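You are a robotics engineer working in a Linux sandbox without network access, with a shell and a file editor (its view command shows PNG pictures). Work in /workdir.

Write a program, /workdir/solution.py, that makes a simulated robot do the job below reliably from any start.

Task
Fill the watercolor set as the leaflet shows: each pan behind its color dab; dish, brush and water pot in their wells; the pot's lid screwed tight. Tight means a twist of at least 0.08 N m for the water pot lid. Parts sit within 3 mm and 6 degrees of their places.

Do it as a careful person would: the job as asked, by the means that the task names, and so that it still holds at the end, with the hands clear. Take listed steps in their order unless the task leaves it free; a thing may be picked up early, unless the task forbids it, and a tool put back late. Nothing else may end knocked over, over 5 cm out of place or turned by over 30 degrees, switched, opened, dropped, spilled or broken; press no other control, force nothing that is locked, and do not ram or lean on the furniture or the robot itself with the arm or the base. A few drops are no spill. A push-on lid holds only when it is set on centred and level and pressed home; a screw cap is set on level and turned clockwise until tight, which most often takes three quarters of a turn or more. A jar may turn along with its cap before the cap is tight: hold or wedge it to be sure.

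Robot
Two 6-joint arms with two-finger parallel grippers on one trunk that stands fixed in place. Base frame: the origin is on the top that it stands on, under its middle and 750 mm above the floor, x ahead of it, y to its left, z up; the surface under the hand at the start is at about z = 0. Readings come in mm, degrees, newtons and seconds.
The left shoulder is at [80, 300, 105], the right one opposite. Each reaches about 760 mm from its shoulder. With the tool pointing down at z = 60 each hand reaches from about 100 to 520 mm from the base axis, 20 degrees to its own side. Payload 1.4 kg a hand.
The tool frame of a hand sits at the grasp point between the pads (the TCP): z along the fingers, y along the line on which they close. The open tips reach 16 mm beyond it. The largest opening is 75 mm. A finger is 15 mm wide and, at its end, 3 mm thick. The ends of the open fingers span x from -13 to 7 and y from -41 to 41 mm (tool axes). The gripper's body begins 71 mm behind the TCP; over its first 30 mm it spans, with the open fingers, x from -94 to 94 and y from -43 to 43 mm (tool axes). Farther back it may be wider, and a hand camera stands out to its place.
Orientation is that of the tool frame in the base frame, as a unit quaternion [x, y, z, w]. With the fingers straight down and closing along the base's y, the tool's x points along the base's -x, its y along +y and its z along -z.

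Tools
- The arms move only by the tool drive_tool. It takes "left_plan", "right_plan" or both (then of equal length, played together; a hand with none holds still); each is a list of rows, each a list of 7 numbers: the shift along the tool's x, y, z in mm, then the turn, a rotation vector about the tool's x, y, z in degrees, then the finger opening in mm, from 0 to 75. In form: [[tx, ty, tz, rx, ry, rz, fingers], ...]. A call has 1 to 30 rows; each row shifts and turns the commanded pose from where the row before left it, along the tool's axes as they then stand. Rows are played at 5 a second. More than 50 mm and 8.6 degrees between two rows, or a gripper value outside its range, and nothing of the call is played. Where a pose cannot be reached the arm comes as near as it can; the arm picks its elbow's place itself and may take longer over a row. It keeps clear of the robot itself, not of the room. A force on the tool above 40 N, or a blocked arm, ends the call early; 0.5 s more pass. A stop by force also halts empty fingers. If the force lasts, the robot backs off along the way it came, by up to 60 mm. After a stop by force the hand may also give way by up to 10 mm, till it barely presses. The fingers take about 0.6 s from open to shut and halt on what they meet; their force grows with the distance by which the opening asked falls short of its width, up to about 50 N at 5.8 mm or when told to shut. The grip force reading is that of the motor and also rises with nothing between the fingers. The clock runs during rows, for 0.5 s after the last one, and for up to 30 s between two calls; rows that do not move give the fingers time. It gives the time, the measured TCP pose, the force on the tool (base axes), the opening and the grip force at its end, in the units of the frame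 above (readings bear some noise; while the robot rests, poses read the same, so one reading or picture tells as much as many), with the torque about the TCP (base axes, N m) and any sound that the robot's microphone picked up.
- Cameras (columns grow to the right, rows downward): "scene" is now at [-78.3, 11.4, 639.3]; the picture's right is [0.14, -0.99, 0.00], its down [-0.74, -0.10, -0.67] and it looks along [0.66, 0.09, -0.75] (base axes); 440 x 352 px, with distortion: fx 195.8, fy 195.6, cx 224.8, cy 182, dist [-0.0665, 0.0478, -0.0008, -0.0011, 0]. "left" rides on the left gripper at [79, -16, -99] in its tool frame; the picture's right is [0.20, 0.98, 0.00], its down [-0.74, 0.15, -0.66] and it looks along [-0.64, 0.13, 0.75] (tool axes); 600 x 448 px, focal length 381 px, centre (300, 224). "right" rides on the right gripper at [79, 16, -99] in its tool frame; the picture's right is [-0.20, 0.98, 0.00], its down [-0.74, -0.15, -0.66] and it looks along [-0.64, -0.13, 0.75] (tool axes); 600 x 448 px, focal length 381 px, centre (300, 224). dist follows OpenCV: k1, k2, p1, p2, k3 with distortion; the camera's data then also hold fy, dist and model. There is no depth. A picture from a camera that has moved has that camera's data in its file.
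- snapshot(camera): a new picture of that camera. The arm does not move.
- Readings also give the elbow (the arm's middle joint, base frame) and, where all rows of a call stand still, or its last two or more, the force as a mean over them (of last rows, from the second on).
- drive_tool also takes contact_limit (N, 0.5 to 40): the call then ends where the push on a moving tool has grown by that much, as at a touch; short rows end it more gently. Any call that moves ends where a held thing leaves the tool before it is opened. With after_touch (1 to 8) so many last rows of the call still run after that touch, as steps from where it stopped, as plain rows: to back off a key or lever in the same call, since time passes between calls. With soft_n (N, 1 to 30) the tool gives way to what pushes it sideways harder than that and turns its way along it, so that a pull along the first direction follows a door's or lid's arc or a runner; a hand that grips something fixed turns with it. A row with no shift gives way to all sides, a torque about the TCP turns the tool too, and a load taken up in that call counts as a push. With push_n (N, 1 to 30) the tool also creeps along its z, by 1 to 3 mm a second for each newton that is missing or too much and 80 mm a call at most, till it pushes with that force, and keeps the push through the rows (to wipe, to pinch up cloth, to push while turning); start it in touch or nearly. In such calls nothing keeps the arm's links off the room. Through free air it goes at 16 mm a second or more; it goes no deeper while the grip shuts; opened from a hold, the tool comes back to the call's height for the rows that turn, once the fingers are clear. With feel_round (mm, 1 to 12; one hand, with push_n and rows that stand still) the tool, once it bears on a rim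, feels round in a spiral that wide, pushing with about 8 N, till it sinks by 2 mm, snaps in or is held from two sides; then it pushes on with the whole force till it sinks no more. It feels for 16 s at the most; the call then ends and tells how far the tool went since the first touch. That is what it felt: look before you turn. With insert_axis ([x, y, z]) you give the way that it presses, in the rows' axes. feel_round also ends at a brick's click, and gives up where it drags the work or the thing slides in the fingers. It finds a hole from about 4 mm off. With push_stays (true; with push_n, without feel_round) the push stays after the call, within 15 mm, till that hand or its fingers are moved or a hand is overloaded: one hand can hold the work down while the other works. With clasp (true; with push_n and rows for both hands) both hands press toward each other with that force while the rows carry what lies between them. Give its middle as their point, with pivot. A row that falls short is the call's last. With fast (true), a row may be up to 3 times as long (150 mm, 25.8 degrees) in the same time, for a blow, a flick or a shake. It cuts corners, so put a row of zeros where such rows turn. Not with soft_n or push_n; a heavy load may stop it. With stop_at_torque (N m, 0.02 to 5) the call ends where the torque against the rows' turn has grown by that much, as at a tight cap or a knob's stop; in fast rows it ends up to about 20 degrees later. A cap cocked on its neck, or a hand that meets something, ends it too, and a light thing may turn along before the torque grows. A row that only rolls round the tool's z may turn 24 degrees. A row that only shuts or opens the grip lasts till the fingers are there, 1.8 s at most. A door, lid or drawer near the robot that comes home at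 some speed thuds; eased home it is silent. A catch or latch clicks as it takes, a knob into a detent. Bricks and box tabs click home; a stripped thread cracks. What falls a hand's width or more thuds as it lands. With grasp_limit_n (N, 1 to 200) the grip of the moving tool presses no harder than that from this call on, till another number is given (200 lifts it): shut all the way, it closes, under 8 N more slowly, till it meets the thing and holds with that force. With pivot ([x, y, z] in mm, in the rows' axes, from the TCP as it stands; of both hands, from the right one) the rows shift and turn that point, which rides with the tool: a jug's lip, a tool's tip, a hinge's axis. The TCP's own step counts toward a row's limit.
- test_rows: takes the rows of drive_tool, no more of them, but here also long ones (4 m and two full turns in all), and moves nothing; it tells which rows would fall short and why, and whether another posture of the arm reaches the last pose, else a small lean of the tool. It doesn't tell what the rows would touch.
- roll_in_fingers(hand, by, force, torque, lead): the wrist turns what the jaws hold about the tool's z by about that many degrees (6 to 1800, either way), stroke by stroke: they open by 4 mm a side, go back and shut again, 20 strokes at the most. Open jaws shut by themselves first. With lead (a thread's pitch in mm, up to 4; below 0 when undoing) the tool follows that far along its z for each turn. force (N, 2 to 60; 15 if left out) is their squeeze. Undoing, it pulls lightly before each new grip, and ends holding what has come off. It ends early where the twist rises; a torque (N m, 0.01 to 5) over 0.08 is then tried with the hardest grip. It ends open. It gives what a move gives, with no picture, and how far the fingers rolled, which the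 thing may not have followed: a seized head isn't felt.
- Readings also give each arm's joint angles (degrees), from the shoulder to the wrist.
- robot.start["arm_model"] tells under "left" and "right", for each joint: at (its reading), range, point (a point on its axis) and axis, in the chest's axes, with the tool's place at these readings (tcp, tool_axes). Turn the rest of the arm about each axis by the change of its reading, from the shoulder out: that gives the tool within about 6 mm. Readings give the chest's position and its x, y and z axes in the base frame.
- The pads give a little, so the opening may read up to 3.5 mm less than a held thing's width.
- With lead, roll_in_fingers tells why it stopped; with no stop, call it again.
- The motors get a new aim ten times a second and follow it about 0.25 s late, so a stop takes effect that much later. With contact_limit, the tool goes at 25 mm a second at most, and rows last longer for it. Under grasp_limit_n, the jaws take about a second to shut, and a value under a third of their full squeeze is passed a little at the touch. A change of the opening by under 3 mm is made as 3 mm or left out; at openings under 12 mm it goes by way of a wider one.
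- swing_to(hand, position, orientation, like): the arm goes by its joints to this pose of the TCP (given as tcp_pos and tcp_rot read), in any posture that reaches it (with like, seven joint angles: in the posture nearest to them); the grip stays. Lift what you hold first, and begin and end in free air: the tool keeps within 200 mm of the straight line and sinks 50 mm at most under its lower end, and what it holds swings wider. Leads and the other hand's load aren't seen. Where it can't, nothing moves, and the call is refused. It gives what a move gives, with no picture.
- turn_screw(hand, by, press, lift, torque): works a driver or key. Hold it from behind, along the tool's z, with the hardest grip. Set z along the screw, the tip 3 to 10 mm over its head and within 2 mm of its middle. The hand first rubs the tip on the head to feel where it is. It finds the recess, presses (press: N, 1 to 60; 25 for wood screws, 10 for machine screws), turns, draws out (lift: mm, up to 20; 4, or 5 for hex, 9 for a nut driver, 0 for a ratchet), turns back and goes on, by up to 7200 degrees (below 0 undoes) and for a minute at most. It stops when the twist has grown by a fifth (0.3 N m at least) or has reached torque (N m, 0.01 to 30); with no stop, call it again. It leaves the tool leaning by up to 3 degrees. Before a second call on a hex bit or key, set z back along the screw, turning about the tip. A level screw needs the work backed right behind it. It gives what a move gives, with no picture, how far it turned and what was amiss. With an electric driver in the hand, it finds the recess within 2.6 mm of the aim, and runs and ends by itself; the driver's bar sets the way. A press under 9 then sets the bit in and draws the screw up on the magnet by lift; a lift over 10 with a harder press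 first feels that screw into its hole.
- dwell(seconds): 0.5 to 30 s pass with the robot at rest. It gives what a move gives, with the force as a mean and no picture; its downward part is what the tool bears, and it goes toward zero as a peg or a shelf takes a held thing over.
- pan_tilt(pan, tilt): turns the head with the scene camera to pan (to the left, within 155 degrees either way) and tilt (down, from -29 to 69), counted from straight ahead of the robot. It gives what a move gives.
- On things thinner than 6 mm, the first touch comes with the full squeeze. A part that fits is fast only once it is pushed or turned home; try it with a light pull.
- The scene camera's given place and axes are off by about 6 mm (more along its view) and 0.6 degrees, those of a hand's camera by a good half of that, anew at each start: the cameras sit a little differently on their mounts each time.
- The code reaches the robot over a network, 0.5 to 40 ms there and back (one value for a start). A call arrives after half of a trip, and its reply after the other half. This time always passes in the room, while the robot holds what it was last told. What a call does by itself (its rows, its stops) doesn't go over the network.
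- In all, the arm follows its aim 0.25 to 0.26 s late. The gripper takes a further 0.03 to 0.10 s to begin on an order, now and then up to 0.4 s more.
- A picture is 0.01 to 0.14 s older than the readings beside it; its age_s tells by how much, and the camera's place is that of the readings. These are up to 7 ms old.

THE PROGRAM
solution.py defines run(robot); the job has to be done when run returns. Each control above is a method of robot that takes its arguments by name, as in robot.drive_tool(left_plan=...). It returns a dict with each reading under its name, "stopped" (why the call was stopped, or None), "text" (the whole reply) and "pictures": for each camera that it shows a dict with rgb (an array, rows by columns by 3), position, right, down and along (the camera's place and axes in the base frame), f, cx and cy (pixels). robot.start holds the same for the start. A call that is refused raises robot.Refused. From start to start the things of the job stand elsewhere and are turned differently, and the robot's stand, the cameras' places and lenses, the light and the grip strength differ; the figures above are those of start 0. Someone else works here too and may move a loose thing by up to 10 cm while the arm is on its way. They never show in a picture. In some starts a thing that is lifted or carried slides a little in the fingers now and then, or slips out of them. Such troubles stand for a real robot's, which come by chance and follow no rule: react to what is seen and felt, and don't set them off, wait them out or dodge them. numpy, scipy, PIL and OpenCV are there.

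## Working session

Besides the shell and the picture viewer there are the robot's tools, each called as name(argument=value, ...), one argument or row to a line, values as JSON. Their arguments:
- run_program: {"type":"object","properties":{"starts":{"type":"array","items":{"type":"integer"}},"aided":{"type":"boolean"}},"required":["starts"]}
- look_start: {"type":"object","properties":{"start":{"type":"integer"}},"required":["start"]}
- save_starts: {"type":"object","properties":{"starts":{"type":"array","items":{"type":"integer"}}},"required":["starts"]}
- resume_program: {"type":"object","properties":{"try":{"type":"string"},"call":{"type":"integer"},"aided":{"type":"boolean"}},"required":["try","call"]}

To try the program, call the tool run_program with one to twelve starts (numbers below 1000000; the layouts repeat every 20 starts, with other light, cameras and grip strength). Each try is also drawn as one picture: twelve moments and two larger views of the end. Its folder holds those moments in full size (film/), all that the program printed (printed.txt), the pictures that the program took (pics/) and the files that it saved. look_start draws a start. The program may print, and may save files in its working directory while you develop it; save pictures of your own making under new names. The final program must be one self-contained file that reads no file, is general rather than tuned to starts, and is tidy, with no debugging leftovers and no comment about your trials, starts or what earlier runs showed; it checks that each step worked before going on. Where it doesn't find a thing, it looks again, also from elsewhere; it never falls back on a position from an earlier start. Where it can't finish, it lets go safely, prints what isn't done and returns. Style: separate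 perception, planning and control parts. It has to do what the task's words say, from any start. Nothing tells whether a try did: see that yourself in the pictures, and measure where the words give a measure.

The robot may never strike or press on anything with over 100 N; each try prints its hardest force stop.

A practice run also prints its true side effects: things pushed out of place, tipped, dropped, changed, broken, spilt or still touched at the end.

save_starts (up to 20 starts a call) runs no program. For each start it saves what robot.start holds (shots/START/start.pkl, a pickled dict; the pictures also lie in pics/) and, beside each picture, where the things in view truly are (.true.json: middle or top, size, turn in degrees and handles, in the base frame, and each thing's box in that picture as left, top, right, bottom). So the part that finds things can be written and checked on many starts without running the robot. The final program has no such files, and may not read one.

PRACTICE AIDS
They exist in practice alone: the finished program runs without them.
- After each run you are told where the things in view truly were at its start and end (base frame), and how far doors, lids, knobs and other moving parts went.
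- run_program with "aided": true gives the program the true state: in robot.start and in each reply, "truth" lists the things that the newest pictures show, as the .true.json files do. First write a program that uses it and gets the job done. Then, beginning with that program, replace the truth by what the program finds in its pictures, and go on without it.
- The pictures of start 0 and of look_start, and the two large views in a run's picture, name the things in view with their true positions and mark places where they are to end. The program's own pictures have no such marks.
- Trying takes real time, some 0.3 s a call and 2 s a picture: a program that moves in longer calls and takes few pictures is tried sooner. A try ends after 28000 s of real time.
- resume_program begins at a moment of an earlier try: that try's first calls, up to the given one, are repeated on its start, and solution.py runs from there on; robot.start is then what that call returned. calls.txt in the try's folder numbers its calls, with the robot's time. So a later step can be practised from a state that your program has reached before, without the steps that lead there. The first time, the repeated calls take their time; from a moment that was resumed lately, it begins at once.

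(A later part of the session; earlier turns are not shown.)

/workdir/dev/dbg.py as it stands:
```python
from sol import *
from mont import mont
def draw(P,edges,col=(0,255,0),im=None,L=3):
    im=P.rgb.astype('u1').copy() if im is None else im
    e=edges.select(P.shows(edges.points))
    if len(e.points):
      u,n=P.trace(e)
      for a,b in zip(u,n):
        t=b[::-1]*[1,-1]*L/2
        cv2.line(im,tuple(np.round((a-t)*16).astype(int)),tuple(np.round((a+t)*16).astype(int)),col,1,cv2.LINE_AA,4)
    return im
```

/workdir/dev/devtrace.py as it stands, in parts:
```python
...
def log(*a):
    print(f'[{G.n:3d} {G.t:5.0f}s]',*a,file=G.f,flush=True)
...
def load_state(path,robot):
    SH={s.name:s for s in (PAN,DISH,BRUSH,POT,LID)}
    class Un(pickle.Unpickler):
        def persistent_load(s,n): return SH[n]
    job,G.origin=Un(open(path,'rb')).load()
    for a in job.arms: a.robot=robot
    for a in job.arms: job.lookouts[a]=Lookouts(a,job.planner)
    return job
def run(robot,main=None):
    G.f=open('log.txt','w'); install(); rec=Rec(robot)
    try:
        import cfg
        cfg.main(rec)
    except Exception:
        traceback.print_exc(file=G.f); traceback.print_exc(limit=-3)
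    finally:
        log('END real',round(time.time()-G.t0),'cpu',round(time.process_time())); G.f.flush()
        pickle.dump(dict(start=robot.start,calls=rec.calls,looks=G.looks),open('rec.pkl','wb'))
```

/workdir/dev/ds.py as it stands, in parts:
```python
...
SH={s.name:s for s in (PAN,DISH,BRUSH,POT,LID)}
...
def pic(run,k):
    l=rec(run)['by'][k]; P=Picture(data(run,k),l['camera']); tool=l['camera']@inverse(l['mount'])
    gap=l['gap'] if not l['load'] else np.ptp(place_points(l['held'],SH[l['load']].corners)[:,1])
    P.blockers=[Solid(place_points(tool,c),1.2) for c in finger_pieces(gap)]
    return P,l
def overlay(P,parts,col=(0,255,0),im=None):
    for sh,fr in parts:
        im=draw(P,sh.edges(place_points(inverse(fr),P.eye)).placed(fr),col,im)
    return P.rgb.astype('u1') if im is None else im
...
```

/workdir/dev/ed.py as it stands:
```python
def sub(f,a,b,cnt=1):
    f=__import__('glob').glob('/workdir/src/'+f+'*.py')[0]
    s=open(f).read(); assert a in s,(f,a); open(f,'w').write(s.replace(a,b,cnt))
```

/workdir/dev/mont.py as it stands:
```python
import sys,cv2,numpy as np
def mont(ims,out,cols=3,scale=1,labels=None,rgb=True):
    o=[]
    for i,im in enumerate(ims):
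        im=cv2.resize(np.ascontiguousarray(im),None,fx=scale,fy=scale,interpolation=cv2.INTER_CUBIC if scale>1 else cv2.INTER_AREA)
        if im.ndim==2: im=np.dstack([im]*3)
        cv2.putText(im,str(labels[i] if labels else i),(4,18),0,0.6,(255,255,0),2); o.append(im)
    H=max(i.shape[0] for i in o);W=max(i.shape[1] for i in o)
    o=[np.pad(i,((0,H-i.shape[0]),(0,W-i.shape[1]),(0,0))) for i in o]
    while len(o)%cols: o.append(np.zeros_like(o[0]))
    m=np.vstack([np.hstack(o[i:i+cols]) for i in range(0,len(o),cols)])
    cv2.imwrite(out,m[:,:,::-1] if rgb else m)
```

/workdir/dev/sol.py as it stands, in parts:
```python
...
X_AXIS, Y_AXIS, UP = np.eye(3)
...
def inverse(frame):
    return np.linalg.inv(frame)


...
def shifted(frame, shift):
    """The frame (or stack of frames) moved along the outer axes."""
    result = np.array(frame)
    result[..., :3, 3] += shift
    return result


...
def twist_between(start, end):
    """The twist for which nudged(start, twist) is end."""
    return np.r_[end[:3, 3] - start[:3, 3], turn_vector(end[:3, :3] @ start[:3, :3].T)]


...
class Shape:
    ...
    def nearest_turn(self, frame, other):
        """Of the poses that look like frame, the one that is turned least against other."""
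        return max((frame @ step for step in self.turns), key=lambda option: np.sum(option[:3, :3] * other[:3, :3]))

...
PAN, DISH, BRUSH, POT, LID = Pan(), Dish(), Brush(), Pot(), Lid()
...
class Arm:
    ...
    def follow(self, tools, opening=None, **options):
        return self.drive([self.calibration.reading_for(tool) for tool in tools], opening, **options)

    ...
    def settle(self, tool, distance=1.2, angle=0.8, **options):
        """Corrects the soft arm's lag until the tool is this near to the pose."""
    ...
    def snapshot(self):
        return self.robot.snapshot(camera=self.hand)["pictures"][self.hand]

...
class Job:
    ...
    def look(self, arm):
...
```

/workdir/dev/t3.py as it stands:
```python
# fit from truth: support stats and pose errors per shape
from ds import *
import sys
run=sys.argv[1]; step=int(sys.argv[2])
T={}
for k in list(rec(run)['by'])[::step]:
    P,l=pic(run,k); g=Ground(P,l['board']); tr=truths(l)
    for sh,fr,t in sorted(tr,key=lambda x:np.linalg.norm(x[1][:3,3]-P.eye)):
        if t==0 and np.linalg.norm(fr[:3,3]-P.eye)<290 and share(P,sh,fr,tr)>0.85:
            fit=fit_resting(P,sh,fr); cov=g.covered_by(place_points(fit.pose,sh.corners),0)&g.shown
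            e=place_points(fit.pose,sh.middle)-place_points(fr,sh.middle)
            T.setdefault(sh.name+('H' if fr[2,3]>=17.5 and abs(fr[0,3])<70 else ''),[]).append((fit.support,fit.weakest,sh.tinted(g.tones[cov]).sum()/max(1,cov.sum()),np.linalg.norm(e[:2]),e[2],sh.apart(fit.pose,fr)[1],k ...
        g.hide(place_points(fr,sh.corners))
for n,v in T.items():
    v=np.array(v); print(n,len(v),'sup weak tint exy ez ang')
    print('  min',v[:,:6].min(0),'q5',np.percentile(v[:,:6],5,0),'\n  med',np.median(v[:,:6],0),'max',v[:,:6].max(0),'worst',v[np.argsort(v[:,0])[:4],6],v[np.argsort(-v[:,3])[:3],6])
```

run_program(
  starts=[0],
  aided=true,
)

```text
start 0: the program ran to its end; ended at 259 s after 119 calls; force stops 0; side effects: none; picture: runs/008_start0/film.png
truly, at the start (base frame, mm): large watercolor pan middle [380.0, 440.0, 19.0], turned -68.0 degrees; large watercolor pan middle [300.0, -70.0, 19.0], turned -89.0 degrees; square water pot middle [290.0, -152.0, 33.0], turned 81.0 degrees; large watercolor pan middle [220.0, 310.0, 19.0], turned -99.0 degrees; large watercolor pan middle [380.0, 375.0, 19.0], turned -110.0 degrees; short wash brush middle [409.0, 120.0, 23.0], turned -90.0 degrees; large watercolor pan middle [220.0, -70.0, 19.0], turned -95.0 degrees; large watercolor pan middle [220.0, 375.0, 19.0], turned -94.0 degrees; large watercolor pan middle [363.0, -90.0, 19.0], turned 19.0 degrees; large watercolor pan middle [307.0, 302.0, 19.0], turned -143.0 degrees; small mixing dish middle [210.0, -222.0, 20.0], turned 155.0 degrees; large watercolor pan middle [312.0, 390.0, 19.0], turned -175.0 degrees; large watercolor pan middle [380.0, 310.0, 19.0], turned -76.0 degrees; water pot lid middle [309.0, -283.0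, 18.0], turned 88.0 degrees; watercolor board middle [305.0, 120.0, 12.0], turned -90.0 degrees; wooden pan holder middle [285.0, 120.0, 21.0], turned -90.0 degrees
truly, at the end (base frame, mm): large watercolor pan middle [380.0, 440.0, 19.0], turned -68.0 degrees; large watercolor pan middle [300.0, 440.0, 19.0], turned -77.0 degrees; large watercolor pan middle [300.0, -70.0, 19.0], turned -89.0 degrees; square water pot middle [323.0, 22.0, 39.0], turned 0.0 degrees; large watercolor pan middle [220.0, 310.0, 19.0], turned -99.0 degrees; large watercolor pan middle [380.0, 375.0, 19.0], turned -110.0 degrees; short wash brush middle [409.0, 120.0, 23.0], turned -90.0 degrees; large watercolor pan middle [220.0, -70.0, 19.0], turned -95.0 degrees; large watercolor pan middle [220.0, 375.0, 19.0], turned -94.0 degrees; large watercolor pan middle [220.0, 440.0, 19.0], turned -83.0 degrees; large watercolor pan middle [363.0, -90.0, 19.0], turned 19.0 degrees; large watercolor pan middle [307.0, 302.0, 19.0], turned -143.0 degrees; small mixing dish middle [210.0, -222.0, 20.0], turned 155.0 degrees; large watercolor pan middle [312.0, 390.0, 19.0], turned -175.0 degrees; large watercolor pan middle [380.0, 310.0, 19.0], turned -76.0 degrees; water pot lid middle [323.0, 22.0, 57.0], turned -92.0 degrees
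```

```bash
cd /workdir/runs/008_start0; cat printed.txt; grep -n "FILL" log.txt; sed -n '/FILL water/,$p' log.txt | cut -c1-400 | head -120
```

```text
98:[ 76   133s] FILL water pot
116:[ 95   166s] FILL lid
[ 76   133s] FILL water pot
[ 76   133s] PLAN water pot: right w36.0 water pot [   5.1 -272.2   32.9] y81 t0 ERR[ 0.1 -0.2 -0.1] dy0.3 tt0 tilt 10->10 rest None cpu 0.0
[ 77   138s]    follow 9 err [-0.5 -1.8  1.   0.1  0.1 -0.3] F [-0.5  0.  -0.7] gap 29.9
[ 78   143s]    follow 11 err [-0.9 -1.3  0.1 -0.2 -0.  -0.3] F [0.3 0.8 1. ] gap 60.8
[ 79   143s] look right pic35 at [   2.7 -283.    85.4] sup 0.86 n 294 corr [-0.1 -0.3  0.2 -0.  -0.  -0. ] cpu 0.2 parts 16
[ 79   143s]      upd water pot [   4.8 -272.2   33.4] y81 t0 ERR[-0.2 -0.2  0.4] dy-0.2 tt0 r177
[ 81   145s]    settle 2 calls err [-0.2  0.3 -0.1  0.1  0.1 -0.2] F [-1.  -0.9  0.1]
[ 83   148s]    settle 2 calls err [ 0.3  0.6 -0.4  0.2  0.3 -0.2] F [-0.3 -0.4 -0.5]
[ 84   150s]    grip gap 35.3
[ 86   155s]    follow 16 err [ 0.9  0.  -2.2  0.1  0.3  0.2] F [ 0.2 -0.6 -0.3] gap 35.3
[ 87   155s] look right pic36 at [ 36.8 -98.3  77.9] sup 0.96 n 108 corr [ 0.2 -0.3  0.4  0.   0.   0. ] cpu 0.2 parts 15
[ 87   155s]      held water pot [ 39.5 -98.3  64.4] y1 t0 ERR[ 0.5 -0.3  0.4] dy0.6 tt0 d [-0.3 -0.   0.3  0.1 -0.  -0.4] sup 0.92 n 73
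[ 90   158s]    settle 3 calls err [ 0.4  0.1 -1.6 -0.2 -0.   0.1] F [ 1.3  0.3 -0.5]
[ 91   163s]    follow 5 err [0.1 0.6 1.3 0.3 0.3 0.2] F [-0.2 -1.7  1.7] gap 35.3
[ 91   163s]    release [-0.1  0.7  0.3  0.3  0.3  0.2]
[ 93   165s]    follow 2 err [-0.2  0.9 -0.4 -0.1  0.2 -0. ] F [-1.1 -0.7 -0.1] gap 49.3
[ 95   166s] look right pic37 at [ 30.5 -97.   89.8] sup 0.96 n 123 corr [-0.6  0.4  0.  -0.1 -0.   0.1] cpu 0.4 parts 16
[ 95   166s]      upd water pot [ 38.1 -98.1  38.5] y0 t0 ERR[ 0.1 -0.1 -0.5] dy0.0 tt0 r174
[ 95   166s] FILL lid
[ 95   166s] PLAN lid: right w33.0 lid [  23.6 -402.4   18.9] y1 t0 ERR[-0.4  0.6  0.9] dy0.0 tt0 tilt 0->0 rest None cpu 0.0
[ 96   171s]    follow 18 err [ 0.2 -0.4 -2.4  0.1  0.  -0.4] F [-0.6 -0.4  0. ] gap 58.3
[ 97   171s] look right pic38 at [  23.2 -402.8   67.8] sup 1.00 n 32 corr [-0.1  0.1 -0.2 -0.   0.   0.1] cpu 0.1 parts 16
[ 97   171s]      upd lid [  23.8 -402.8   18.4] y1 t0 ERR[-0.2  0.2  0.4] dy0.0 tt0 r172
[ 98   172s]    settle 1 calls err [-0.4 -0.5 -1.3  0.1 -0.3 -0.1] F [ 0.3 -0.2  0.3]
[101   175s]    settle 3 calls err [-0.3 -0.6  0.3 -0.  -0.2 -0.1] F [0.7 1.1 1. ]
[102   177s]    grip gap 32.0
[104   183s]    follow 18 err [ 1.1 -1.7  3.2  0.7 -0.4  0.3] F [-2.3 -3.2 -1.5] gap 32.0
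[105   183s] look right pic39 at [  38.2 -100.3   98.4] sup 0.93 n 130 corr [-0.2 -0.4  0.4  0.  -0.   0. ] cpu 0.4 parts 15
[105   183s]      held lid [  38.7 -100.1   85.5] y0 t0 ERR[-0.3 -0.1  0.5] dy0.0 tt1 d [ 0.4  0.  -0.8  0.5  0.3  0. ] sup 0.89 n 47
[105   183s] SAVED
[108   186s]    settle 3 calls err [-0.3 -0.4 -0.5  0.   0.  -0.1] F [-0.3 -2.1 -0.4]
[109   186s] look right pic40 at [ 37.9 -99.   80.4] sup 0.96 n 123 corr [ 0.5 -0.4 -0.  -0.   0.  -0. ] cpu 0.4 parts 15
[109   186s]      held lid [ 38.7 -98.9  67.1] y-0 t0 ERR[-0.3  0.1  0.1] dy0.0 tt1 d [-0.3 -0.1  0.3  0.  -0.3 -0. ] sup 0.93 n 47
[110   187s] dz 9 [-0.5 -0.4  8.5 -0.  -0.3 -0.1] [0.5 0.3 0.7] [-0.  0.  0.]
[111   188s] dz 7 [-0.3 -0.6  6.4 -0.  -0.3 -0.1] [-0.1  1.  -0.5] [ 0. -0. -0.]
[112   189s] dz 5 [-0.2 -0.6  5.5  0.1 -0.3 -0.1] [2.  2.2 4.7] [-0.1  0.  -0. ]
[113   190s] dz 3 [-0.5 -0.3  5.1  0.1 -0.3 -0.1] [2.5 2.6 6.7] [-0.1  0.   0. ]
[114   250s]    STOP roll_in_fingers the twist at the wrist rose to the torque asked for
[114   250s] t: 250.2
left_tcp_pos: [248.7, 416.8, 131.0]
left_tcp_rot: [-0.294, 0.955, 0.011, 0.029]
left_wrist_force: [0.2, -0.7, 0.5]
left_mean force: [-0.03, 0.03, 0.44]
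left_ft_torque: [-0.03, -0.04, -0.01]
left_finger_gap: 29.9
left_grasp_force: 0.0
left_joint angles: [-31.9, -4.6, 0.0, 107.2, 73.9, 90.3, 2.2]
left_elbow: [59.0, 299.0, 368.0]
right_tcp_pos: [320.5, 29.9, 77.8]
right_tcp_rot: [-0.331, 0.943, 0.017, 0.024]
right_wrist_force: [-1.0, -0.5, 0.9]
right_mean force: [-0.39, -0.19, -0.22]
right_ft_torque: [0.0, -0.01, 0.02]
right_finger_gap: 49.7
right_grasp_force: 0.0
right_joint angles: [50.4, 42.4, 0.0, 56.8, 77.5, 89.8, 11.8]
right_elbow: [186.1, -147.1, 300.0]
chest position: [-0.2, -0.0, 104.9]
chest axes: [[1.0, 0.0, 0.0], [0.0, 1.0, 0.0], [0.0, 0.0, 1.0]]
head pan, tilt: [7.9, 48.2]
fingers rolled: 536.0
strokes: 6
stopped: the twist at the wrist rose to the torque asked for
[114   250s] [ 1.2 -1.2  7.7 -0.3 -0.8 37.7]
[114   250s]    release [ 1.2 -1.2  7.7 -0.3 -0.8 37.7]
[116   252s]    follow 2 err [ 3.4  5.  -2.2  0.9 -0.8  0. ] F [0.8 1.5 1.7] gap 39.2
[118   253s] look right pic41 at [ 43.6 -91.7 112.3] sup 0.95 n 257 corr [ 0.3  1.3 -0.4  0.3 -0.2  0.1] cpu 0.9 parts 16
[118   253s]      upd lid [ 38.1 -98.1  56. ] y0 t0 ERR[ 0.1 -0.1 -1. ] dy0.0 tt0 r174
[119   259s]    follow 21 err [-2.9 -0.9  0.7 -0.6  0.2 -0.4] F [-0.4  0.3  0.2] gap 30.2
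[119   259s] END real 284 cpu 33
```

```bash
cd /workdir/dev; cat > cfg.py <<'EOF'
from sol import *
from devtrace import log, G
def main(robot):
    def show(tag,r):
        R=Rotation.from_quat(r['right_tcp_rot']).as_matrix()
        t=robot.snapshot(camera='right')['truth']
        log(tag,'yaw %.1f'%np.degrees(np.arctan2(-R[1,0],-R[0,0])),'z',r['right_tcp_pos'][2],'T',r['right_ft_torque'],'F',r['right_wrist_force'],r['right_finger_gap'],r['stopped'],[(x['name'][-3:],x['centre'][2],x['yaw']) for x in t if 'pot' in x['name']],r.get('sound'))
        return t
    r=robot.drive_tool(right_plan=[[0,0,2,0,0,0,45]]); t=show('open',r); log([x for x in t if 'pot' in x['name']])
    r=robot.drive_tool(right_plan=[[0,0,0,0,0,0,0]],grasp_limit_n=200); show('shut',r)
    for i in range(8):
        r=robot.drive_tool(right_plan=[[0,0,0,0,0,-1.5,0]]); show('undo',r)
    for i in range(30):
        r=robot.drive_tool(right_plan=[[0,0,0,0,0,1.5,0]]); show('turn',r)
EOF
sed -i 's/pickle.dump(dict(start=robot.start/pickle.dump(dict(start=dict(robot.start)/' devtrace.py
```

```text
(no output)
```

resume_program(
  try="008_start0",
  call=114,
  aided=true,
)

```text
start 0: the program ran to its end; ended at 281 s after 80 calls; force stops 0; side effects: pan lid is still touched; picture: runs/009_start0/film.png
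truly, at the start (base frame, mm): large watercolor pan middle [380.0, 440.0, 19.0], turned -68.0 degrees; large watercolor pan middle [300.0, -70.0, 19.0], turned -89.0 degrees; square water pot middle [290.0, -152.0, 33.0], turned 81.0 degrees; large watercolor pan middle [220.0, 310.0, 19.0], turned -99.0 degrees; large watercolor pan middle [380.0, 375.0, 19.0], turned -110.0 degrees; short wash brush middle [409.0, 120.0, 23.0], turned -90.0 degrees; large watercolor pan middle [220.0, -70.0, 19.0], turned -95.0 degrees; large watercolor pan middle [220.0, 375.0, 19.0], turned -94.0 degrees; large watercolor pan middle [363.0, -90.0, 19.0], turned 19.0 degrees; large watercolor pan middle [307.0, 302.0, 19.0], turned -143.0 degrees; small mixing dish middle [210.0, -222.0, 20.0], turned 155.0 degrees; large watercolor pan middle [312.0, 390.0, 19.0], turned -175.0 degrees; large watercolor pan middle [380.0, 310.0, 19.0], turned -76.0 degrees; water pot lid middle [309.0, -283.0, 18.0], turned 88.0 degrees; watercolor board middle [305.0, 120.0, 12.0], turned -90.0 degrees; wooden pan holder middle [285.0, 120.0, 21.0], turned -90.0 degrees
truly, at the end (base frame, mm): large watercolor pan middle [380.0, 440.0, 19.0], turned -68.0 degrees; large watercolor pan middle [300.0, 440.0, 19.0], turned -77.0 degrees; large watercolor pan middle [300.0, -70.0, 19.0], turned -89.0 degrees; square water pot middle [323.0, 22.0, 39.0], turned -2.0 degrees; large watercolor pan middle [220.0, 310.0, 19.0], turned -99.0 degrees; large watercolor pan middle [380.0, 375.0, 19.0], turned -110.0 degrees; short wash brush middle [409.0, 120.0, 23.0], turned -90.0 degrees; large watercolor pan middle [220.0, -70.0, 19.0], turned -95.0 degrees; large watercolor pan middle [220.0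, 375.0, 19.0], turned -94.0 degrees; large watercolor pan middle [220.0, 440.0, 19.0], turned -83.0 degrees; large watercolor pan middle [363.0, -90.0, 19.0], turned 19.0 degrees; large watercolor pan middle [307.0, 302.0, 19.0], turned -143.0 degrees; small mixing dish middle [210.0, -222.0, 20.0], turned 155.0 degrees; large watercolor pan middle [312.0, 390.0, 19.0], turned -175.0 degrees; large watercolor pan middle [380.0, 310.0, 19.0], turned -76.0 degrees; water pot lid middle [323.0, 22.0, 57.0], turned -94.0 degrees
```

```bash
cd /workdir/runs/009_start0; cat printed.txt; cut -c1-420 log.txt
```

```text
[  2   251s] open yaw 38.5 z 75.1 T [0.0, 0.0, -0.02] F [-0.4, -1.1, 0.4] 45.7 None [('pot', 39.0, 0.0), ('lid', 57.0, -92.0)] None
[  2   251s] [{'name': 'square water pot', 'centre': [323.0, 22.0, 39.0], 'size': [36.0, 36.0, 41.0], 'yaw': 0.0, 'tilt': 0, 'foot_top_z': [18.0, 59.0]}, {'name': 'water pot lid', 'centre': [323.0, 22.0, 57.0], 'size': [33.0, 33.0, 12.0], 'yaw': -92.0, 'tilt': 0, 'foot_top_z': [51.0, 63.0]}]
[  4   252s] shut yaw 38.5 z 75.7 T [-0.04, 0.02, 0.01] F [2.8, 2.7, 2.6] 31.7 None [('pot', 39.0, 0.0), ('lid', 57.0, -93.0)] None
[  6   253s] undo yaw 39.5 z 75.5 T [-0.05, 0.0, -0.03] F [-1.3, 1.0, 0.8] 31.7 None [('pot', 39.0, 1.0), ('lid', 57.0, -92.0)] None
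[  8   254s] undo yaw 40.3 z 75.2 T [0.02, -0.01, -0.17] F [-3.8, -2.0, -0.1] 31.7 None [('pot', 39.0, 1.0), ('lid', 57.0, -91.0)] None
[ 10   255s] undo yaw 41.6 z 75.9 T [0.0, 0.03, -0.14] F [-1.6, -1.1, 0.0] 31.7 None [('pot', 39.0, 1.0), ('lid', 57.0, -90.0)] None
[ 12   255s] undo yaw 43.2 z 75.7 T [0.03, 0.0, -0.13] F [-1.8, -1.8, 0.2] 31.7 None [('pot', 39.0, 1.0), ('lid', 57.0, -88.0)] None
[ 14   256s] undo yaw 44.8 z 75.7 T [-0.03, 0.03, -0.16] F [-1.5, -1.9, -0.4] 31.7 None [('pot', 39.0, 1.0), ('lid', 57.0, -87.0)] None
[ 16   257s] undo yaw 46.2 z 76.0 T [-0.09, 0.05, -0.14] F [1.5, 3.5, 3.2] 31.7 None [('pot', 39.0, 1.0), ('lid', 57.0, -85.0)] None
[ 18   258s] undo yaw 47.5 z 75.4 T [-0.02, -0.02, -0.13] F [-1.1, -1.1, 0.3] 31.7 None [('pot', 39.0, 1.0), ('lid', 57.0, -84.0)] None
[ 20   258s] undo yaw 49.2 z 75.7 T [-0.03, 0.06, -0.13] F [0.7, 2.4, 1.1] 31.7 None [('pot', 39.0, 1.0), ('lid', 57.0, -82.0)] None
[ 22   259s] turn yaw 49.0 z 75.6 T [0.01, 0.0, -0.06] F [-0.5, -0.6, 0.0] 31.7 None [('pot', 39.0, 1.0), ('lid', 57.0, -82.0)] None
[ 24   260s] turn yaw 47.4 z 75.9 T [0.0, 0.01, -0.04] F [0.9, 2.3, 1.7] 31.7 None [('pot', 39.0, 0.0), ('lid', 57.0, -84.0)] None
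[ 26   261s] turn yaw 46.2 z 75.8 T [0.02, 0.01, 0.04] F [1.2, 2.0, 1.7] 31.7 None [('pot', 39.0, -1.0), ('lid', 57.0, -85.0)] None
[ 28   261s] turn yaw 45.7 z 75.6 T [-0.01, 0.03, 0.14] F [-0.3, -1.8, 0.1] 31.7 None [('pot', 39.0, -1.0), ('lid', 57.0, -86.0)] None
[ 30   262s] turn yaw 43.9 z 75.7 T [-0.02, 0.04, 0.14] F [2.5, 2.9, 3.3] 31.7 None [('pot', 39.0, -1.0), ('lid', 57.0, -87.0)] None
[ 32   263s] turn yaw 42.6 z 75.7 T [0.05, 0.0, 0.14] F [-2.0, -2.0, -0.3] 31.7 None [('pot', 39.0, -1.0), ('lid', 57.0, -89.0)] None
[ 34   264s] turn yaw 41.0 z 75.9 T [-0.01, 0.07, 0.18] F [1.9, 1.7, 1.4] 31.7 None [('pot', 39.0, -1.0), ('lid', 57.0, -90.0)] None
[ 36   264s] turn yaw 39.5 z 75.7 T [0.01, 0.04, 0.15] F [1.2, 1.9, 1.0] 31.7 None [('pot', 39.0, -1.0), ('lid', 57.0, -92.0)] None
[ 38   265s] turn yaw 37.8 z 75.8 T [-0.01, 0.06, 0.13] F [1.9, 2.5, 1.0] 31.7 None [('pot', 39.0, -1.0), ('lid', 57.0, -93.0)] None
[ 40   266s] turn yaw 37.0 z 75.9 T [0.02, 0.07, 0.33] F [1.5, 2.1, 1.1] 31.7 None [('pot', 39.0, -1.0), ('lid', 57.0, -94.0)] None
[ 42   267s] turn yaw 36.8 z 75.8 T [0.01, 0.1, 0.49] F [1.0, 2.3, 1.3] 31.7 None [('pot', 39.0, -1.0), ('lid', 57.0, -94.0)] None
[ 44   267s] turn yaw 36.1 z 75.4 T [-0.1, -0.01, 0.6] F [0.4, 3.3, 1.9] 31.7 None [('pot', 39.0, -1.0), ('lid', 57.0, -94.0)] None
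[ 46   268s] turn yaw 34.9 z 75.4 T [-0.03, -0.01, 0.59] F [-2.8, -1.0, -1.0] 31.7 None [('pot', 39.0, -2.0), ('lid', 57.0, -94.0)] None
[ 48   269s] turn yaw 33.6 z 75.7 T [-0.01, -0.02, 0.64] F [0.9, 2.4, 1.2] 31.7 None [('pot', 39.0, -2.0), ('lid', 57.0, -94.0)] None
[ 50   270s] turn yaw 32.0 z 75.5 T [-0.01, -0.01, 0.71] F [-0.6, 1.1, 2.3] 31.7 None [('pot', 39.0, -2.0), ('lid', 57.0, -94.0)] None
[ 52   270s] turn yaw 30.7 z 75.7 T [-0.04, -0.04, 0.71] F [1.1, 2.0, 2.0] 31.7 None [('pot', 39.0, -2.0), ('lid', 57.0, -94.0)] None
[ 54   271s] turn yaw 29.0 z 75.9 T [-0.01, -0.01, 0.61] F [2.0, 2.2, 2.1] 31.7 None [('pot', 39.0, -2.0), ('lid', 57.0, -94.0)] None
[ 56   272s] turn yaw 27.3 z 75.6 T [0.02, -0.02, 0.6] F [-0.4, -0.1, 1.2] 31.7 None [('pot', 39.0, -2.0), ('lid', 57.0, -94.0)] None
[ 58   272s] turn yaw 25.7 z 75.8 T [-0.01, -0.02, 0.62] F [1.5, 2.3, 1.0] 31.7 None [('pot', 39.0, -2.0), ('lid', 57.0, -94.0)] None
[ 60   273s] turn yaw 24.7 z 75.8 T [0.03, 0.0, 0.62] F [0.8, 1.9, 0.4] 31.7 None [('pot', 39.0, -2.0), ('lid', 57.0, -94.0)] None
[ 62   274s] turn yaw 22.6 z 75.8 T [-0.03, 0.0, 0.6] F [0.3, 0.5, 1.5] 31.7 None [('pot', 39.0, -2.0), ('lid', 57.0, -94.0)] None
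[ 64   275s] turn yaw 21.3 z 75.7 T [-0.04, -0.02, 0.62] F [1.1, 2.0, 0.9] 31.7 None [('pot', 39.0, -2.0), ('lid', 57.0, -94.0)] None
[ 66   276s] turn yaw 19.7 z 75.8 T [-0.04, -0.03, 0.6] F [0.5, 1.3, 1.4] 31.7 None [('pot', 39.0, -2.0), ('lid', 57.0, -94.0)] None
[ 68   276s] turn yaw 18.1 z 75.7 T [0.02, -0.02, 0.57] F [-3.6, -1.1, 0.4] 31.7 None [('pot', 39.0, -2.0), ('lid', 57.0, -94.0)] None
[ 70   277s] turn yaw 16.6 z 75.8 T [0.01, 0.0, 0.5] F [1.5, 0.9, 1.9] 31.7 None [('pot', 39.0, -2.0), ('lid', 57.0, -94.0)] None
[ 72   278s] turn yaw 15.0 z 75.8 T [-0.01, -0.03, 0.51] F [0.4, 1.8, 0.9] 31.7 None [('pot', 39.0, -2.0), ('lid', 57.0, -94.0)] None
[ 74   278s] turn yaw 13.2 z 75.7 T [0.04, 0.01, 0.45] F [0.4, 1.5, 1.0] 31.7 None [('pot', 39.0, -2.0), ('lid', 57.0, -94.0)] None
[ 76   279s] turn yaw 11.4 z 75.5 T [0.03, 0.0, 0.46] F [-1.0, -0.8, -0.3] 31.7 None [('pot', 39.0, -2.0), ('lid', 57.0, -94.0)] None
[ 78   280s] turn yaw 10.1 z 75.8 T [-0.06, 0.01, 0.44] F [2.4, 2.3, 2.1] 31.7 None [('pot', 39.0, -2.0), ('lid', 57.0, -94.0)] None
[ 80   281s] turn yaw 8.7 z 76.1 T [0.0, 0.02, 0.49] F [1.2, 1.7, 2.0] 31.7 None [('pot', 39.0, -2.0), ('lid', 57.0, -94.0)] None
[ 80   281s] END real 343 cpu 1
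```

```bash
cd /workdir/dev
python3 - <<'EOF'
from ed import sub
sub('p0',"LID_DEPTH = 9.0  # how far the tight lid reaches down the neck","LID_DEPTH, LID_TRAVEL, LID_LEAD = 8.0, 4.3, 3.0  # how far the tight lid reaches down the neck, and how far it screws")
EOF
python3 ../src/build.py
cat > cfg.py <<'EOF'
from sol import *
from devtrace import log, G, load_state
def main(robot):
    job=load_state('/workdir/runs/008_start0/state_105.pkl',robot); arm=job.busy
    target=shifted(job.scene.seats[-1].goal,UP*1)
    target=LID.nearest_turn(target,arm.tool@arm.held)
    def truth():
        t=robot.snapshot(camera='right')['truth']; return [(x['name'][-3:],x['centre'],x['yaw'],x['tilt']) for x in t if 'lid' in x['name']]
    for off in ((1,0),(0,-1.5),(-2,0),(0,2.5),(3,0),(0,-4)):
        tool=shifted(target@inverse(arm.held),np.r_[off,0])
        arm.settle(shifted(tool,UP*11),0.6,0.5)
        job.look(arm); tool=shifted(target@inverse(arm.held),np.r_[off,0])
        arm.follow([shifted(tool,UP*1)],step=2.5)
        log('OFF',off,twist_between(target,arm.tool@arm.held),arm.force,truth())
        arm.follow([shifted(tool,UP*13)])
        log('   up',twist_between(target,arm.tool@arm.held),arm.force,truth())
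EOF
```

```text
(no output)
```

resume_program(
  try="008_start0",
  call=105,
  aided=true,
)

```text
start 0: the program ran to its end; ended at 217 s after 48 calls; force stops 0; side effects: pan lid is still touched; picture: runs/010_start0/film.png
truly, at the start (base frame, mm): large watercolor pan middle [380.0, 440.0, 19.0], turned -68.0 degrees; large watercolor pan middle [300.0, -70.0, 19.0], turned -89.0 degrees; square water pot middle [290.0, -152.0, 33.0], turned 81.0 degrees; large watercolor pan middle [220.0, 310.0, 19.0], turned -99.0 degrees; large watercolor pan middle [380.0, 375.0, 19.0], turned -110.0 degrees; short wash brush middle [409.0, 120.0, 23.0], turned -90.0 degrees; large watercolor pan middle [220.0, -70.0, 19.0], turned -95.0 degrees; large watercolor pan middle [220.0, 375.0, 19.0], turned -94.0 degrees; large watercolor pan middle [363.0, -90.0, 19.0], turned 19.0 degrees; large watercolor pan middle [307.0, 302.0, 19.0], turned -143.0 degrees; small mixing dish middle [210.0, -222.0, 20.0], turned 155.0 degrees; large watercolor pan middle [312.0, 390.0, 19.0], turned -175.0 degrees; large watercolor pan middle [380.0, 310.0, 19.0], turned -76.0 degrees; water pot lid middle [309.0, -283.0, 18.0], turned 88.0 degrees; watercolor board middle [305.0, 120.0, 12.0], turned -90.0 degrees; wooden pan holder middle [285.0, 120.0, 21.0], turned -90.0 degrees
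truly, at the end (base frame, mm): large watercolor pan middle [380.0, 440.0, 19.0], turned -68.0 degrees; large watercolor pan middle [300.0, 440.0, 19.0], turned -77.0 degrees; large watercolor pan middle [300.0, -70.0, 19.0], turned -89.0 degrees; square water pot middle [323.0, 22.0, 39.0], turned 0.0 degrees; large watercolor pan middle [220.0, 310.0, 19.0], turned -99.0 degrees; large watercolor pan middle [380.0, 375.0, 19.0], turned -110.0 degrees; short wash brush middle [409.0, 120.0, 23.0], turned -90.0 degrees; large watercolor pan middle [220.0, -70.0, 19.0], turned -95.0 degrees; large watercolor pan middle [220.0, 375.0, 19.0], turned -94.0 degrees; large watercolor pan middle [220.0, 440.0, 19.0], turned -83.0 degrees; large watercolor pan middle [363.0, -90.0, 19.0], turned 19.0 degrees; large watercolor pan middle [307.0, 302.0, 19.0], turned -143.0 degrees; small mixing dish middle [210.0, -222.0, 20.0], turned 155.0 degrees; large watercolor pan middle [312.0, 390.0, 19.0], turned -175.0 degrees; large watercolor pan middle [380.0, 310.0, 19.0], turned -76.0 degrees; water pot lid middle [325.0, 16.0, 70.0], turned 87.0 degrees
```

```bash
cd /workdir/runs/010_start0; cat printed.txt; grep -E "OFF|up|STOP|held|Error" log.txt | cut -c1-200
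```

```text
[  4   186s] look right pic1 at [ 38.9 -98.8  81. ] sup 0.96 n 126 corr [ 0.3 -0.4 -0.2 -0.  -0.  -0. ] cpu 0.4 parts 15
[  4   186s]      held lid [ 39.7 -98.7  67.7] y-0 t0 ERR[-0.3  0.3  0.7] dy0.0 tt1 d [-0.3 -0.1  0.3  0.  -0.3 -0. ] sup 0.94 n 47
[  6   188s] OFF (1, 0) [ 0.8 -0.4  6.4  0.5 -0.  -0.2] [ 1.4 -1.   8.9] [('lid', [324.0, 21.0, 65.0], 87.0, 2)]
[  8   189s]    up [ 0.9 -0.2 14.6  0.4 -0.  -0.2] [-0.9 -2.3 -0.2] [('lid', [324.0, 22.0, 71.0], 87.0, 2)]
[ 12   192s] look right pic4 at [ 37.5 -99.8  81.1] sup 0.96 n 122 corr [ 0.3 -0.2 -0.   0.1  0.1 -0. ] cpu 0.3 parts 15
[ 12   192s]      held lid [ 38.3 -99.7  67.7] y-0 t2 ERR[-0.7  0.3  0.7] dy0.0 tt2 d [ 0.1 -0.   0.1 -0.1  1.6  0. ] sup 0.93 n 45
[ 14   194s] OFF (0, -1.5) [-0.7 -1.9  6.8  0.4 -0.2  0.2] [ 0.5 -1.6  6.3] [('lid', [323.0, 20.0, 65.0], 87.0, 1)]
[ 16   194s]    up [ 0.3 -0.8 14.7  0.3 -0.2  0.1] [-1.  -1.  -0.7] [('lid', [323.0, 22.0, 72.0], 88.0, 1)]
[ 20   197s] look right pic7 at [ 34.9 -98.   81. ] sup 0.96 n 123 corr [-0.1 -0.  -0.  -0.   0.  -0. ] cpu 0.4 parts 15
[ 20   197s]      held lid [ 36.  -97.9  67.7] y-0 t0 ERR[0.  0.1 0.7] dy0.0 tt0 d [ 0.   0.  -0.  -0.1  0.2  0. ] sup 0.93 n 45
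[ 22   199s] OFF (-2, 0) [-2.6 -0.   4.9  0.3  0.  -0.2] [1.1 0.9 8.4] [('lid', [321.0, 22.0, 63.0], 87.0, 9)]
[ 24   200s]    up [-3.  -0.2 12.   0.3  0.2 -0. ] [ 0.  -1.  -0.5] [('lid', [320.0, 22.0, 69.0], 87.0, 9)]
[ 28   203s] look right pic10 at [ 38.3 -95.5  81.3] sup 0.96 n 127 corr [ 0.1 -0.   0.1 -0.  -0.  -0. ] cpu 0.4 parts 15
[ 28   203s]      held lid [ 39.7 -95.5  68.2] y-0 t8 ERR[-0.3 -0.5  0.2] dy0.0 tt9 d [-1.1 -0.1 -0.3  0.9 -8.3  0.1] sup 0.91 n 47
[ 30   205s] OFF (0, 2.5) [ 1.8  2.3  7.2  0.1 -0.7 -0.3] [ 0.2 -0.8  9.7] [('lid', [326.0, 24.0, 65.0], 87.0, 1)]
[ 32   206s]    up [ 0.3  1.8 14.1 -0.2 -0.4 -0.1] [-2.5 -2.3 -0.7] [('lid', [324.0, 24.0, 71.0], 87.0, 1)]
[ 36   209s] look right pic13 at [ 40.4 -98.4  79.5] sup 0.95 n 127 corr [-1.1  0.9 -0.5 -0.  -0.   0.1] cpu 0.4 parts 15
[ 36   209s]      held lid [ 39.7 -98.1  66.4] y0 t2 ERR[-0.3 -0.1  0.4] dy0.0 tt2 d [ 0.3  0.  -0.  -0.4  1.8 -0.1] sup 0.88 n 48
[ 38   211s] OFF (3, 0) [ 0.8  0.9  5.2  1.   0.7 -0.1] [ 1.3 -1.2  7.4] [('lid', [325.0, 22.0, 64.0], 87.0, 8)]
[ 40   212s]    up [ 2.9  0.3 13.1  0.4  0.2  0. ] [-1.4 -1.  -1.1] [('lid', [327.0, 21.0, 70.0], 87.0, 7)]
[ 44   215s] look right pic16 at [  38.9 -103.6   79.8] sup 0.94 n 121 corr [-0.2 -0.  -0.2 -0.   0.1  0.1] cpu 0.4 parts 15
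[ 44   215s]      held lid [  38.3 -103.5   67.2] y-0 t7 ERR[-0.7 -0.5  0.2] dy0.0 tt7 d [ 1.1  0.1 -0.3 -0.2  7.2  0. ] sup 0.89 n 48
[ 46   216s] OFF (0, -4) [-1.2 -5.   6.2  0.3  0.5  0.1] [ 1.4 -0.6 13.2] [('lid', [323.0, 16.0, 65.0], 87.0, 1)]
[ 48   217s]    up [ 0.6 -5.  12.8  0.2 -0.1  0.1] [-0.8 -0.6  0. ] [('lid', [325.0, 16.0, 70.0], 87.0, 1)]
```

```bash
cd /workdir/runs/007_start0; grep -A24 "PLAN brush" log.txt | cut -c1-170;  grep -A20 "PLAN dish" log.txt | cut -c1-170; cd ../../dev; cat > t7.py <<'EOF'
from ds import *
import sys
run=sys.argv[1]; ims=[]
for k in map(int,sys.argv[2:]):
    P,l=pic(run,k); im=overlay(P,[(SH[a[0]],a[1]) for a in l['after'] if np.linalg.norm(a[1][:3,3]-P.eye)<330])
    if l['load']: im=overlay(P,[(SH[l['load']],l['camera']@inverse(l['mount'])@l['held'])],(255,0,255),im)
    ims.append(im)
mont(ims,'/workdir/v/a.png',min(3,len(ims)) if len(ims)!=4 else 2,1,sys.argv[2:])
EOF
grep -A24 "PLAN brush" ../runs/007_start0/log.txt | grep -o "pic[0-9]*" | sed 's/pic//' | head -3 | xargs python3 t7.py '007*'
```

```text
[1659  3046s] PLAN brush: left w8.0 brush [125.   -0.9  23.1] y-90 t0 ERR[ 1.  -0.9  0.1] dy-0.2 tt15 tilt 0->0 rest None cpu 0.0
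[1660  3050s]    follow 18 err [ 0.5  0.6 -5.1  0.2  0.   0.4] F [-0.6  0.1  0.3] gap 33.1
[1661  3050s] look left pic704 at [125.6   0.2  70. ] sup 0.61 n 143 corr [0. 0. 0. 0. 0. 0.] cpu 0.1 parts 3
[1661  3050s]      upd brush [124.9  -0.1  22.7] y-90 t0 ERR[ 0.9 -0.1 -0.3] dy0.2 tt15 r167
[1664  3053s]    settle 3 calls err [-0.  -0.3 -1.8 -0.1 -0.1  0. ] F [ 0.3 -0.9  0.3]
[1666  3055s]    settle 2 calls err [ 0.3 -1.  -0.6 -0.1 -0.1 -0.1] F [-1.7  1.  -0.1]
[1667  3057s]    grip gap 6.8
[1669  3061s]    follow 11 err [ 2.  -0.2 -0.2  0.1  0.3 -0.2] F [-0.1 -0.6  0.2] gap 6.8
[1670  3061s] look left pic705 at [-49.9  38.9  63.2] sup 0.51 n 250 corr [0. 0. 0. 0. 0. 0.] cpu 0.7 parts 2
[1670  3061s]      held brush [-49.8  38.6  49.4] y-90 t1 ERR[ 0.2 -2.4 -0.6] dy-0.0 tt15 d [-1.1  0.2  0.5 -0.   1.3 -0.1] sup 0.95 n 39
[1672  3064s]    settle 2 calls err [ 0.5 -0.3 -0.1  0.1 -0.1 -0. ] F [ 0.9 -0.3 -0.4]
[1674  3066s]    settle 2 calls err [ 0.1  0.6  0.8 -0.2  0.   0.3] F [ 0.9 -0.4  1.6]
[1674  3066s]    release [ 0.1  0.6  3.3 -0.2  0.   0.3]
[1676  3068s]    follow 2 err [-0.1 -0.  -0.7 -0.3  0.3  0.5] F [-1.1 -0.2  0. ] gap 21.6
[1678  3069s] look left pic706 at [-52.   41.9  83.6] sup 0.50 n 279 corr [0. 0. 0. 0. 0. 0.] cpu 1.0 parts 3
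[1679  3072s]    follow 5 err [ 1.5 -0.7  1.  -0.5  0.3  0.1] F [-1.1 -0.4 -0.2] gap 29.5
[1680  3072s] look left pic707 at [-68.5  39.3 126. ] sup 0.53 n 299 corr [0. 0. 0. 0. 0. 0.] cpu 1.5 parts 3
[1681  3075s]    follow 3 err [ 0.4 -0.2  1.2 -0.5  0.6  0.2] F [ 0.6 -0.6  0.7] gap 29.5
[1682  3075s] look left pic708 at [-69.6  39.8 126.2] sup 0.54 n 299 corr [0. 0. 0. 0. 0. 0.] cpu 1.4 parts 3
[1683  3077s]    follow 3 err [ 0.2  0.2  0.6 -0.5  0.6  0.2] F [ 0.9 -0.5 -0.4] gap 29.5
[1684  3077s] look left pic709 at [-69.8  40.2 125.6] sup 0.54 n 300 corr [0. 0. 0. 0. 0. 0.] cpu 1.5 parts 3
[1685  3080s]    follow 3 err [-0.1  0.4  0.6 -0.5  0.6  0.1] F [ 0.3 -0.8  0.6] gap 29.5
[1686  3080s] look left pic710 at [-70.1  40.4 125.6] sup 0.59 n 331 corr [0. 0. 0. 0. 0. 0.] cpu 1.2 parts 2
[1687  3083s]    follow 4 err [-1.  -0.8  1.3 -0.5  0.2  0.2] F [-0.4 -0.3  0.2] gap 29.5
[1688  3083s] look left pic711 at [-71.   79.2 126.3] sup 0.56 n 357 corr [0. 0. 0. 0. 0. 0.] cpu 1.4 parts 2
[1540  2849s] PLAN dish: right w52.0 dish [ -75.  -342.    19.3] y-54 t0 ERR[ 0.   0.  -0.7] dy0.0 tt0 tilt 0->0 rest None cpu 0.0
[1541  2852s]    follow 7 err [ 0.7  1.1  1.8  0.2  0.1 -0. ] F [ 0.8  0.  -0.1] gap 74.5
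[1542  2852s] look right pic653 at [ -75.1 -340.3   75.2] sup 0.99 n 26 corr [-0.5  0.1  0.1  0.   0.1  0.1] cpu 1.2 parts 4
[1542  2852s]      upd dish [ -74.9 -342.4   19. ] y-48 t0 ERR[ 0.1 -0.4 -1. ] dy0.0 tt0 r179
[1545  2857s]    settle 3 calls err [ 0.7  1.   0.3 -0.1 -0.1 -0.1] F [0.1 0.3 0.1]
[1546  2858s]    settle 1 calls err [-0.1  0.   0.7  0.  -0.1  0. ] F [-0.6  0.1 -0.1]
[1547  2860s]    grip gap 50.8
[1549  2865s]    follow 15 err [-0.2  1.4 -0.7 -0.2 -0.   0. ] F [-0.5 -1.3 -0.7] gap 50.8
[1550  2865s] look right pic654 at [-30.4 -93.4  69.6] sup 0.70 n 203 corr [ 0.3 -0.7 -0.  -0.   0.  -0.1] cpu 0.1 parts 3
[1550  2865s]      held dish [-29.  -93.7  51.5] y-0 t0 ERR[ 1.  -0.7 -1.5] dy0.0 tt0 d [-0.7 -0.2  1.4  0.   0.1  0. ] sup 0.74 n 67
[1553  2868s]    settle 3 calls err [-0.5  0.5 -0.5 -0.1  0.   0.1] F [-0.5  0.4 -0.6]
[1554  2871s]    follow 5 err [ 1.4  0.2  0.9 -0.3 -0.7  0.2] F [-0.3 -1.1  0.1] gap 50.4
[1554  2871s]    release [ 1.8  0.1 -0.1 -0.3 -0.7  0.2]
[1556  2873s]    follow 2 err [ 0.4 -0.7  0.8 -0.1 -0.   0. ] F [-0.2 -0.2 -0.7] gap 64.4
[1558  2874s] look right pic655 at [-31.1 -94.5  90.3] sup 0.72 n 210 corr [-1.4  0.1 -0.2 -0.   0.1  0.1] cpu 0.1 parts 3
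[1558  2874s]      GONE dish [-29.9 -94.1  32.5] y0 t0 ERR[ 0.1 -1.1 -0.5] dy0.0 tt0
[1559  2876s]    follow 6 err [ 2.2 -0.7  2.4  0.  -0.2 -0.3] F [-0.6 -2.9 -2. ] gap 38.5
[1560  2876s] look right pic656 at [-67.8 -40.7 127.4] sup 0.64 n 460 corr [0. 0. 0. 0. 0. 0.] cpu 0.1 parts 3
[1561  2878s]    follow 7 err [ 0.3  0.4  0.4 -0.1 -0.4 -0. ] F [-0.4  0.7  0.6] gap 30.6
[1562  2878s] look right pic657 at [ -69.7 -119.6  100.4] sup 0.62 n 326 corr [0. 0. 0. 0. 0. 0.] cpu 0.1 parts 3
[1563  2880s]    follow 6 err [-3.9 -0.5  0.7 -0.2  0.2  0.1] F [-0.6 -1.1 -0.8] gap 30.6
```

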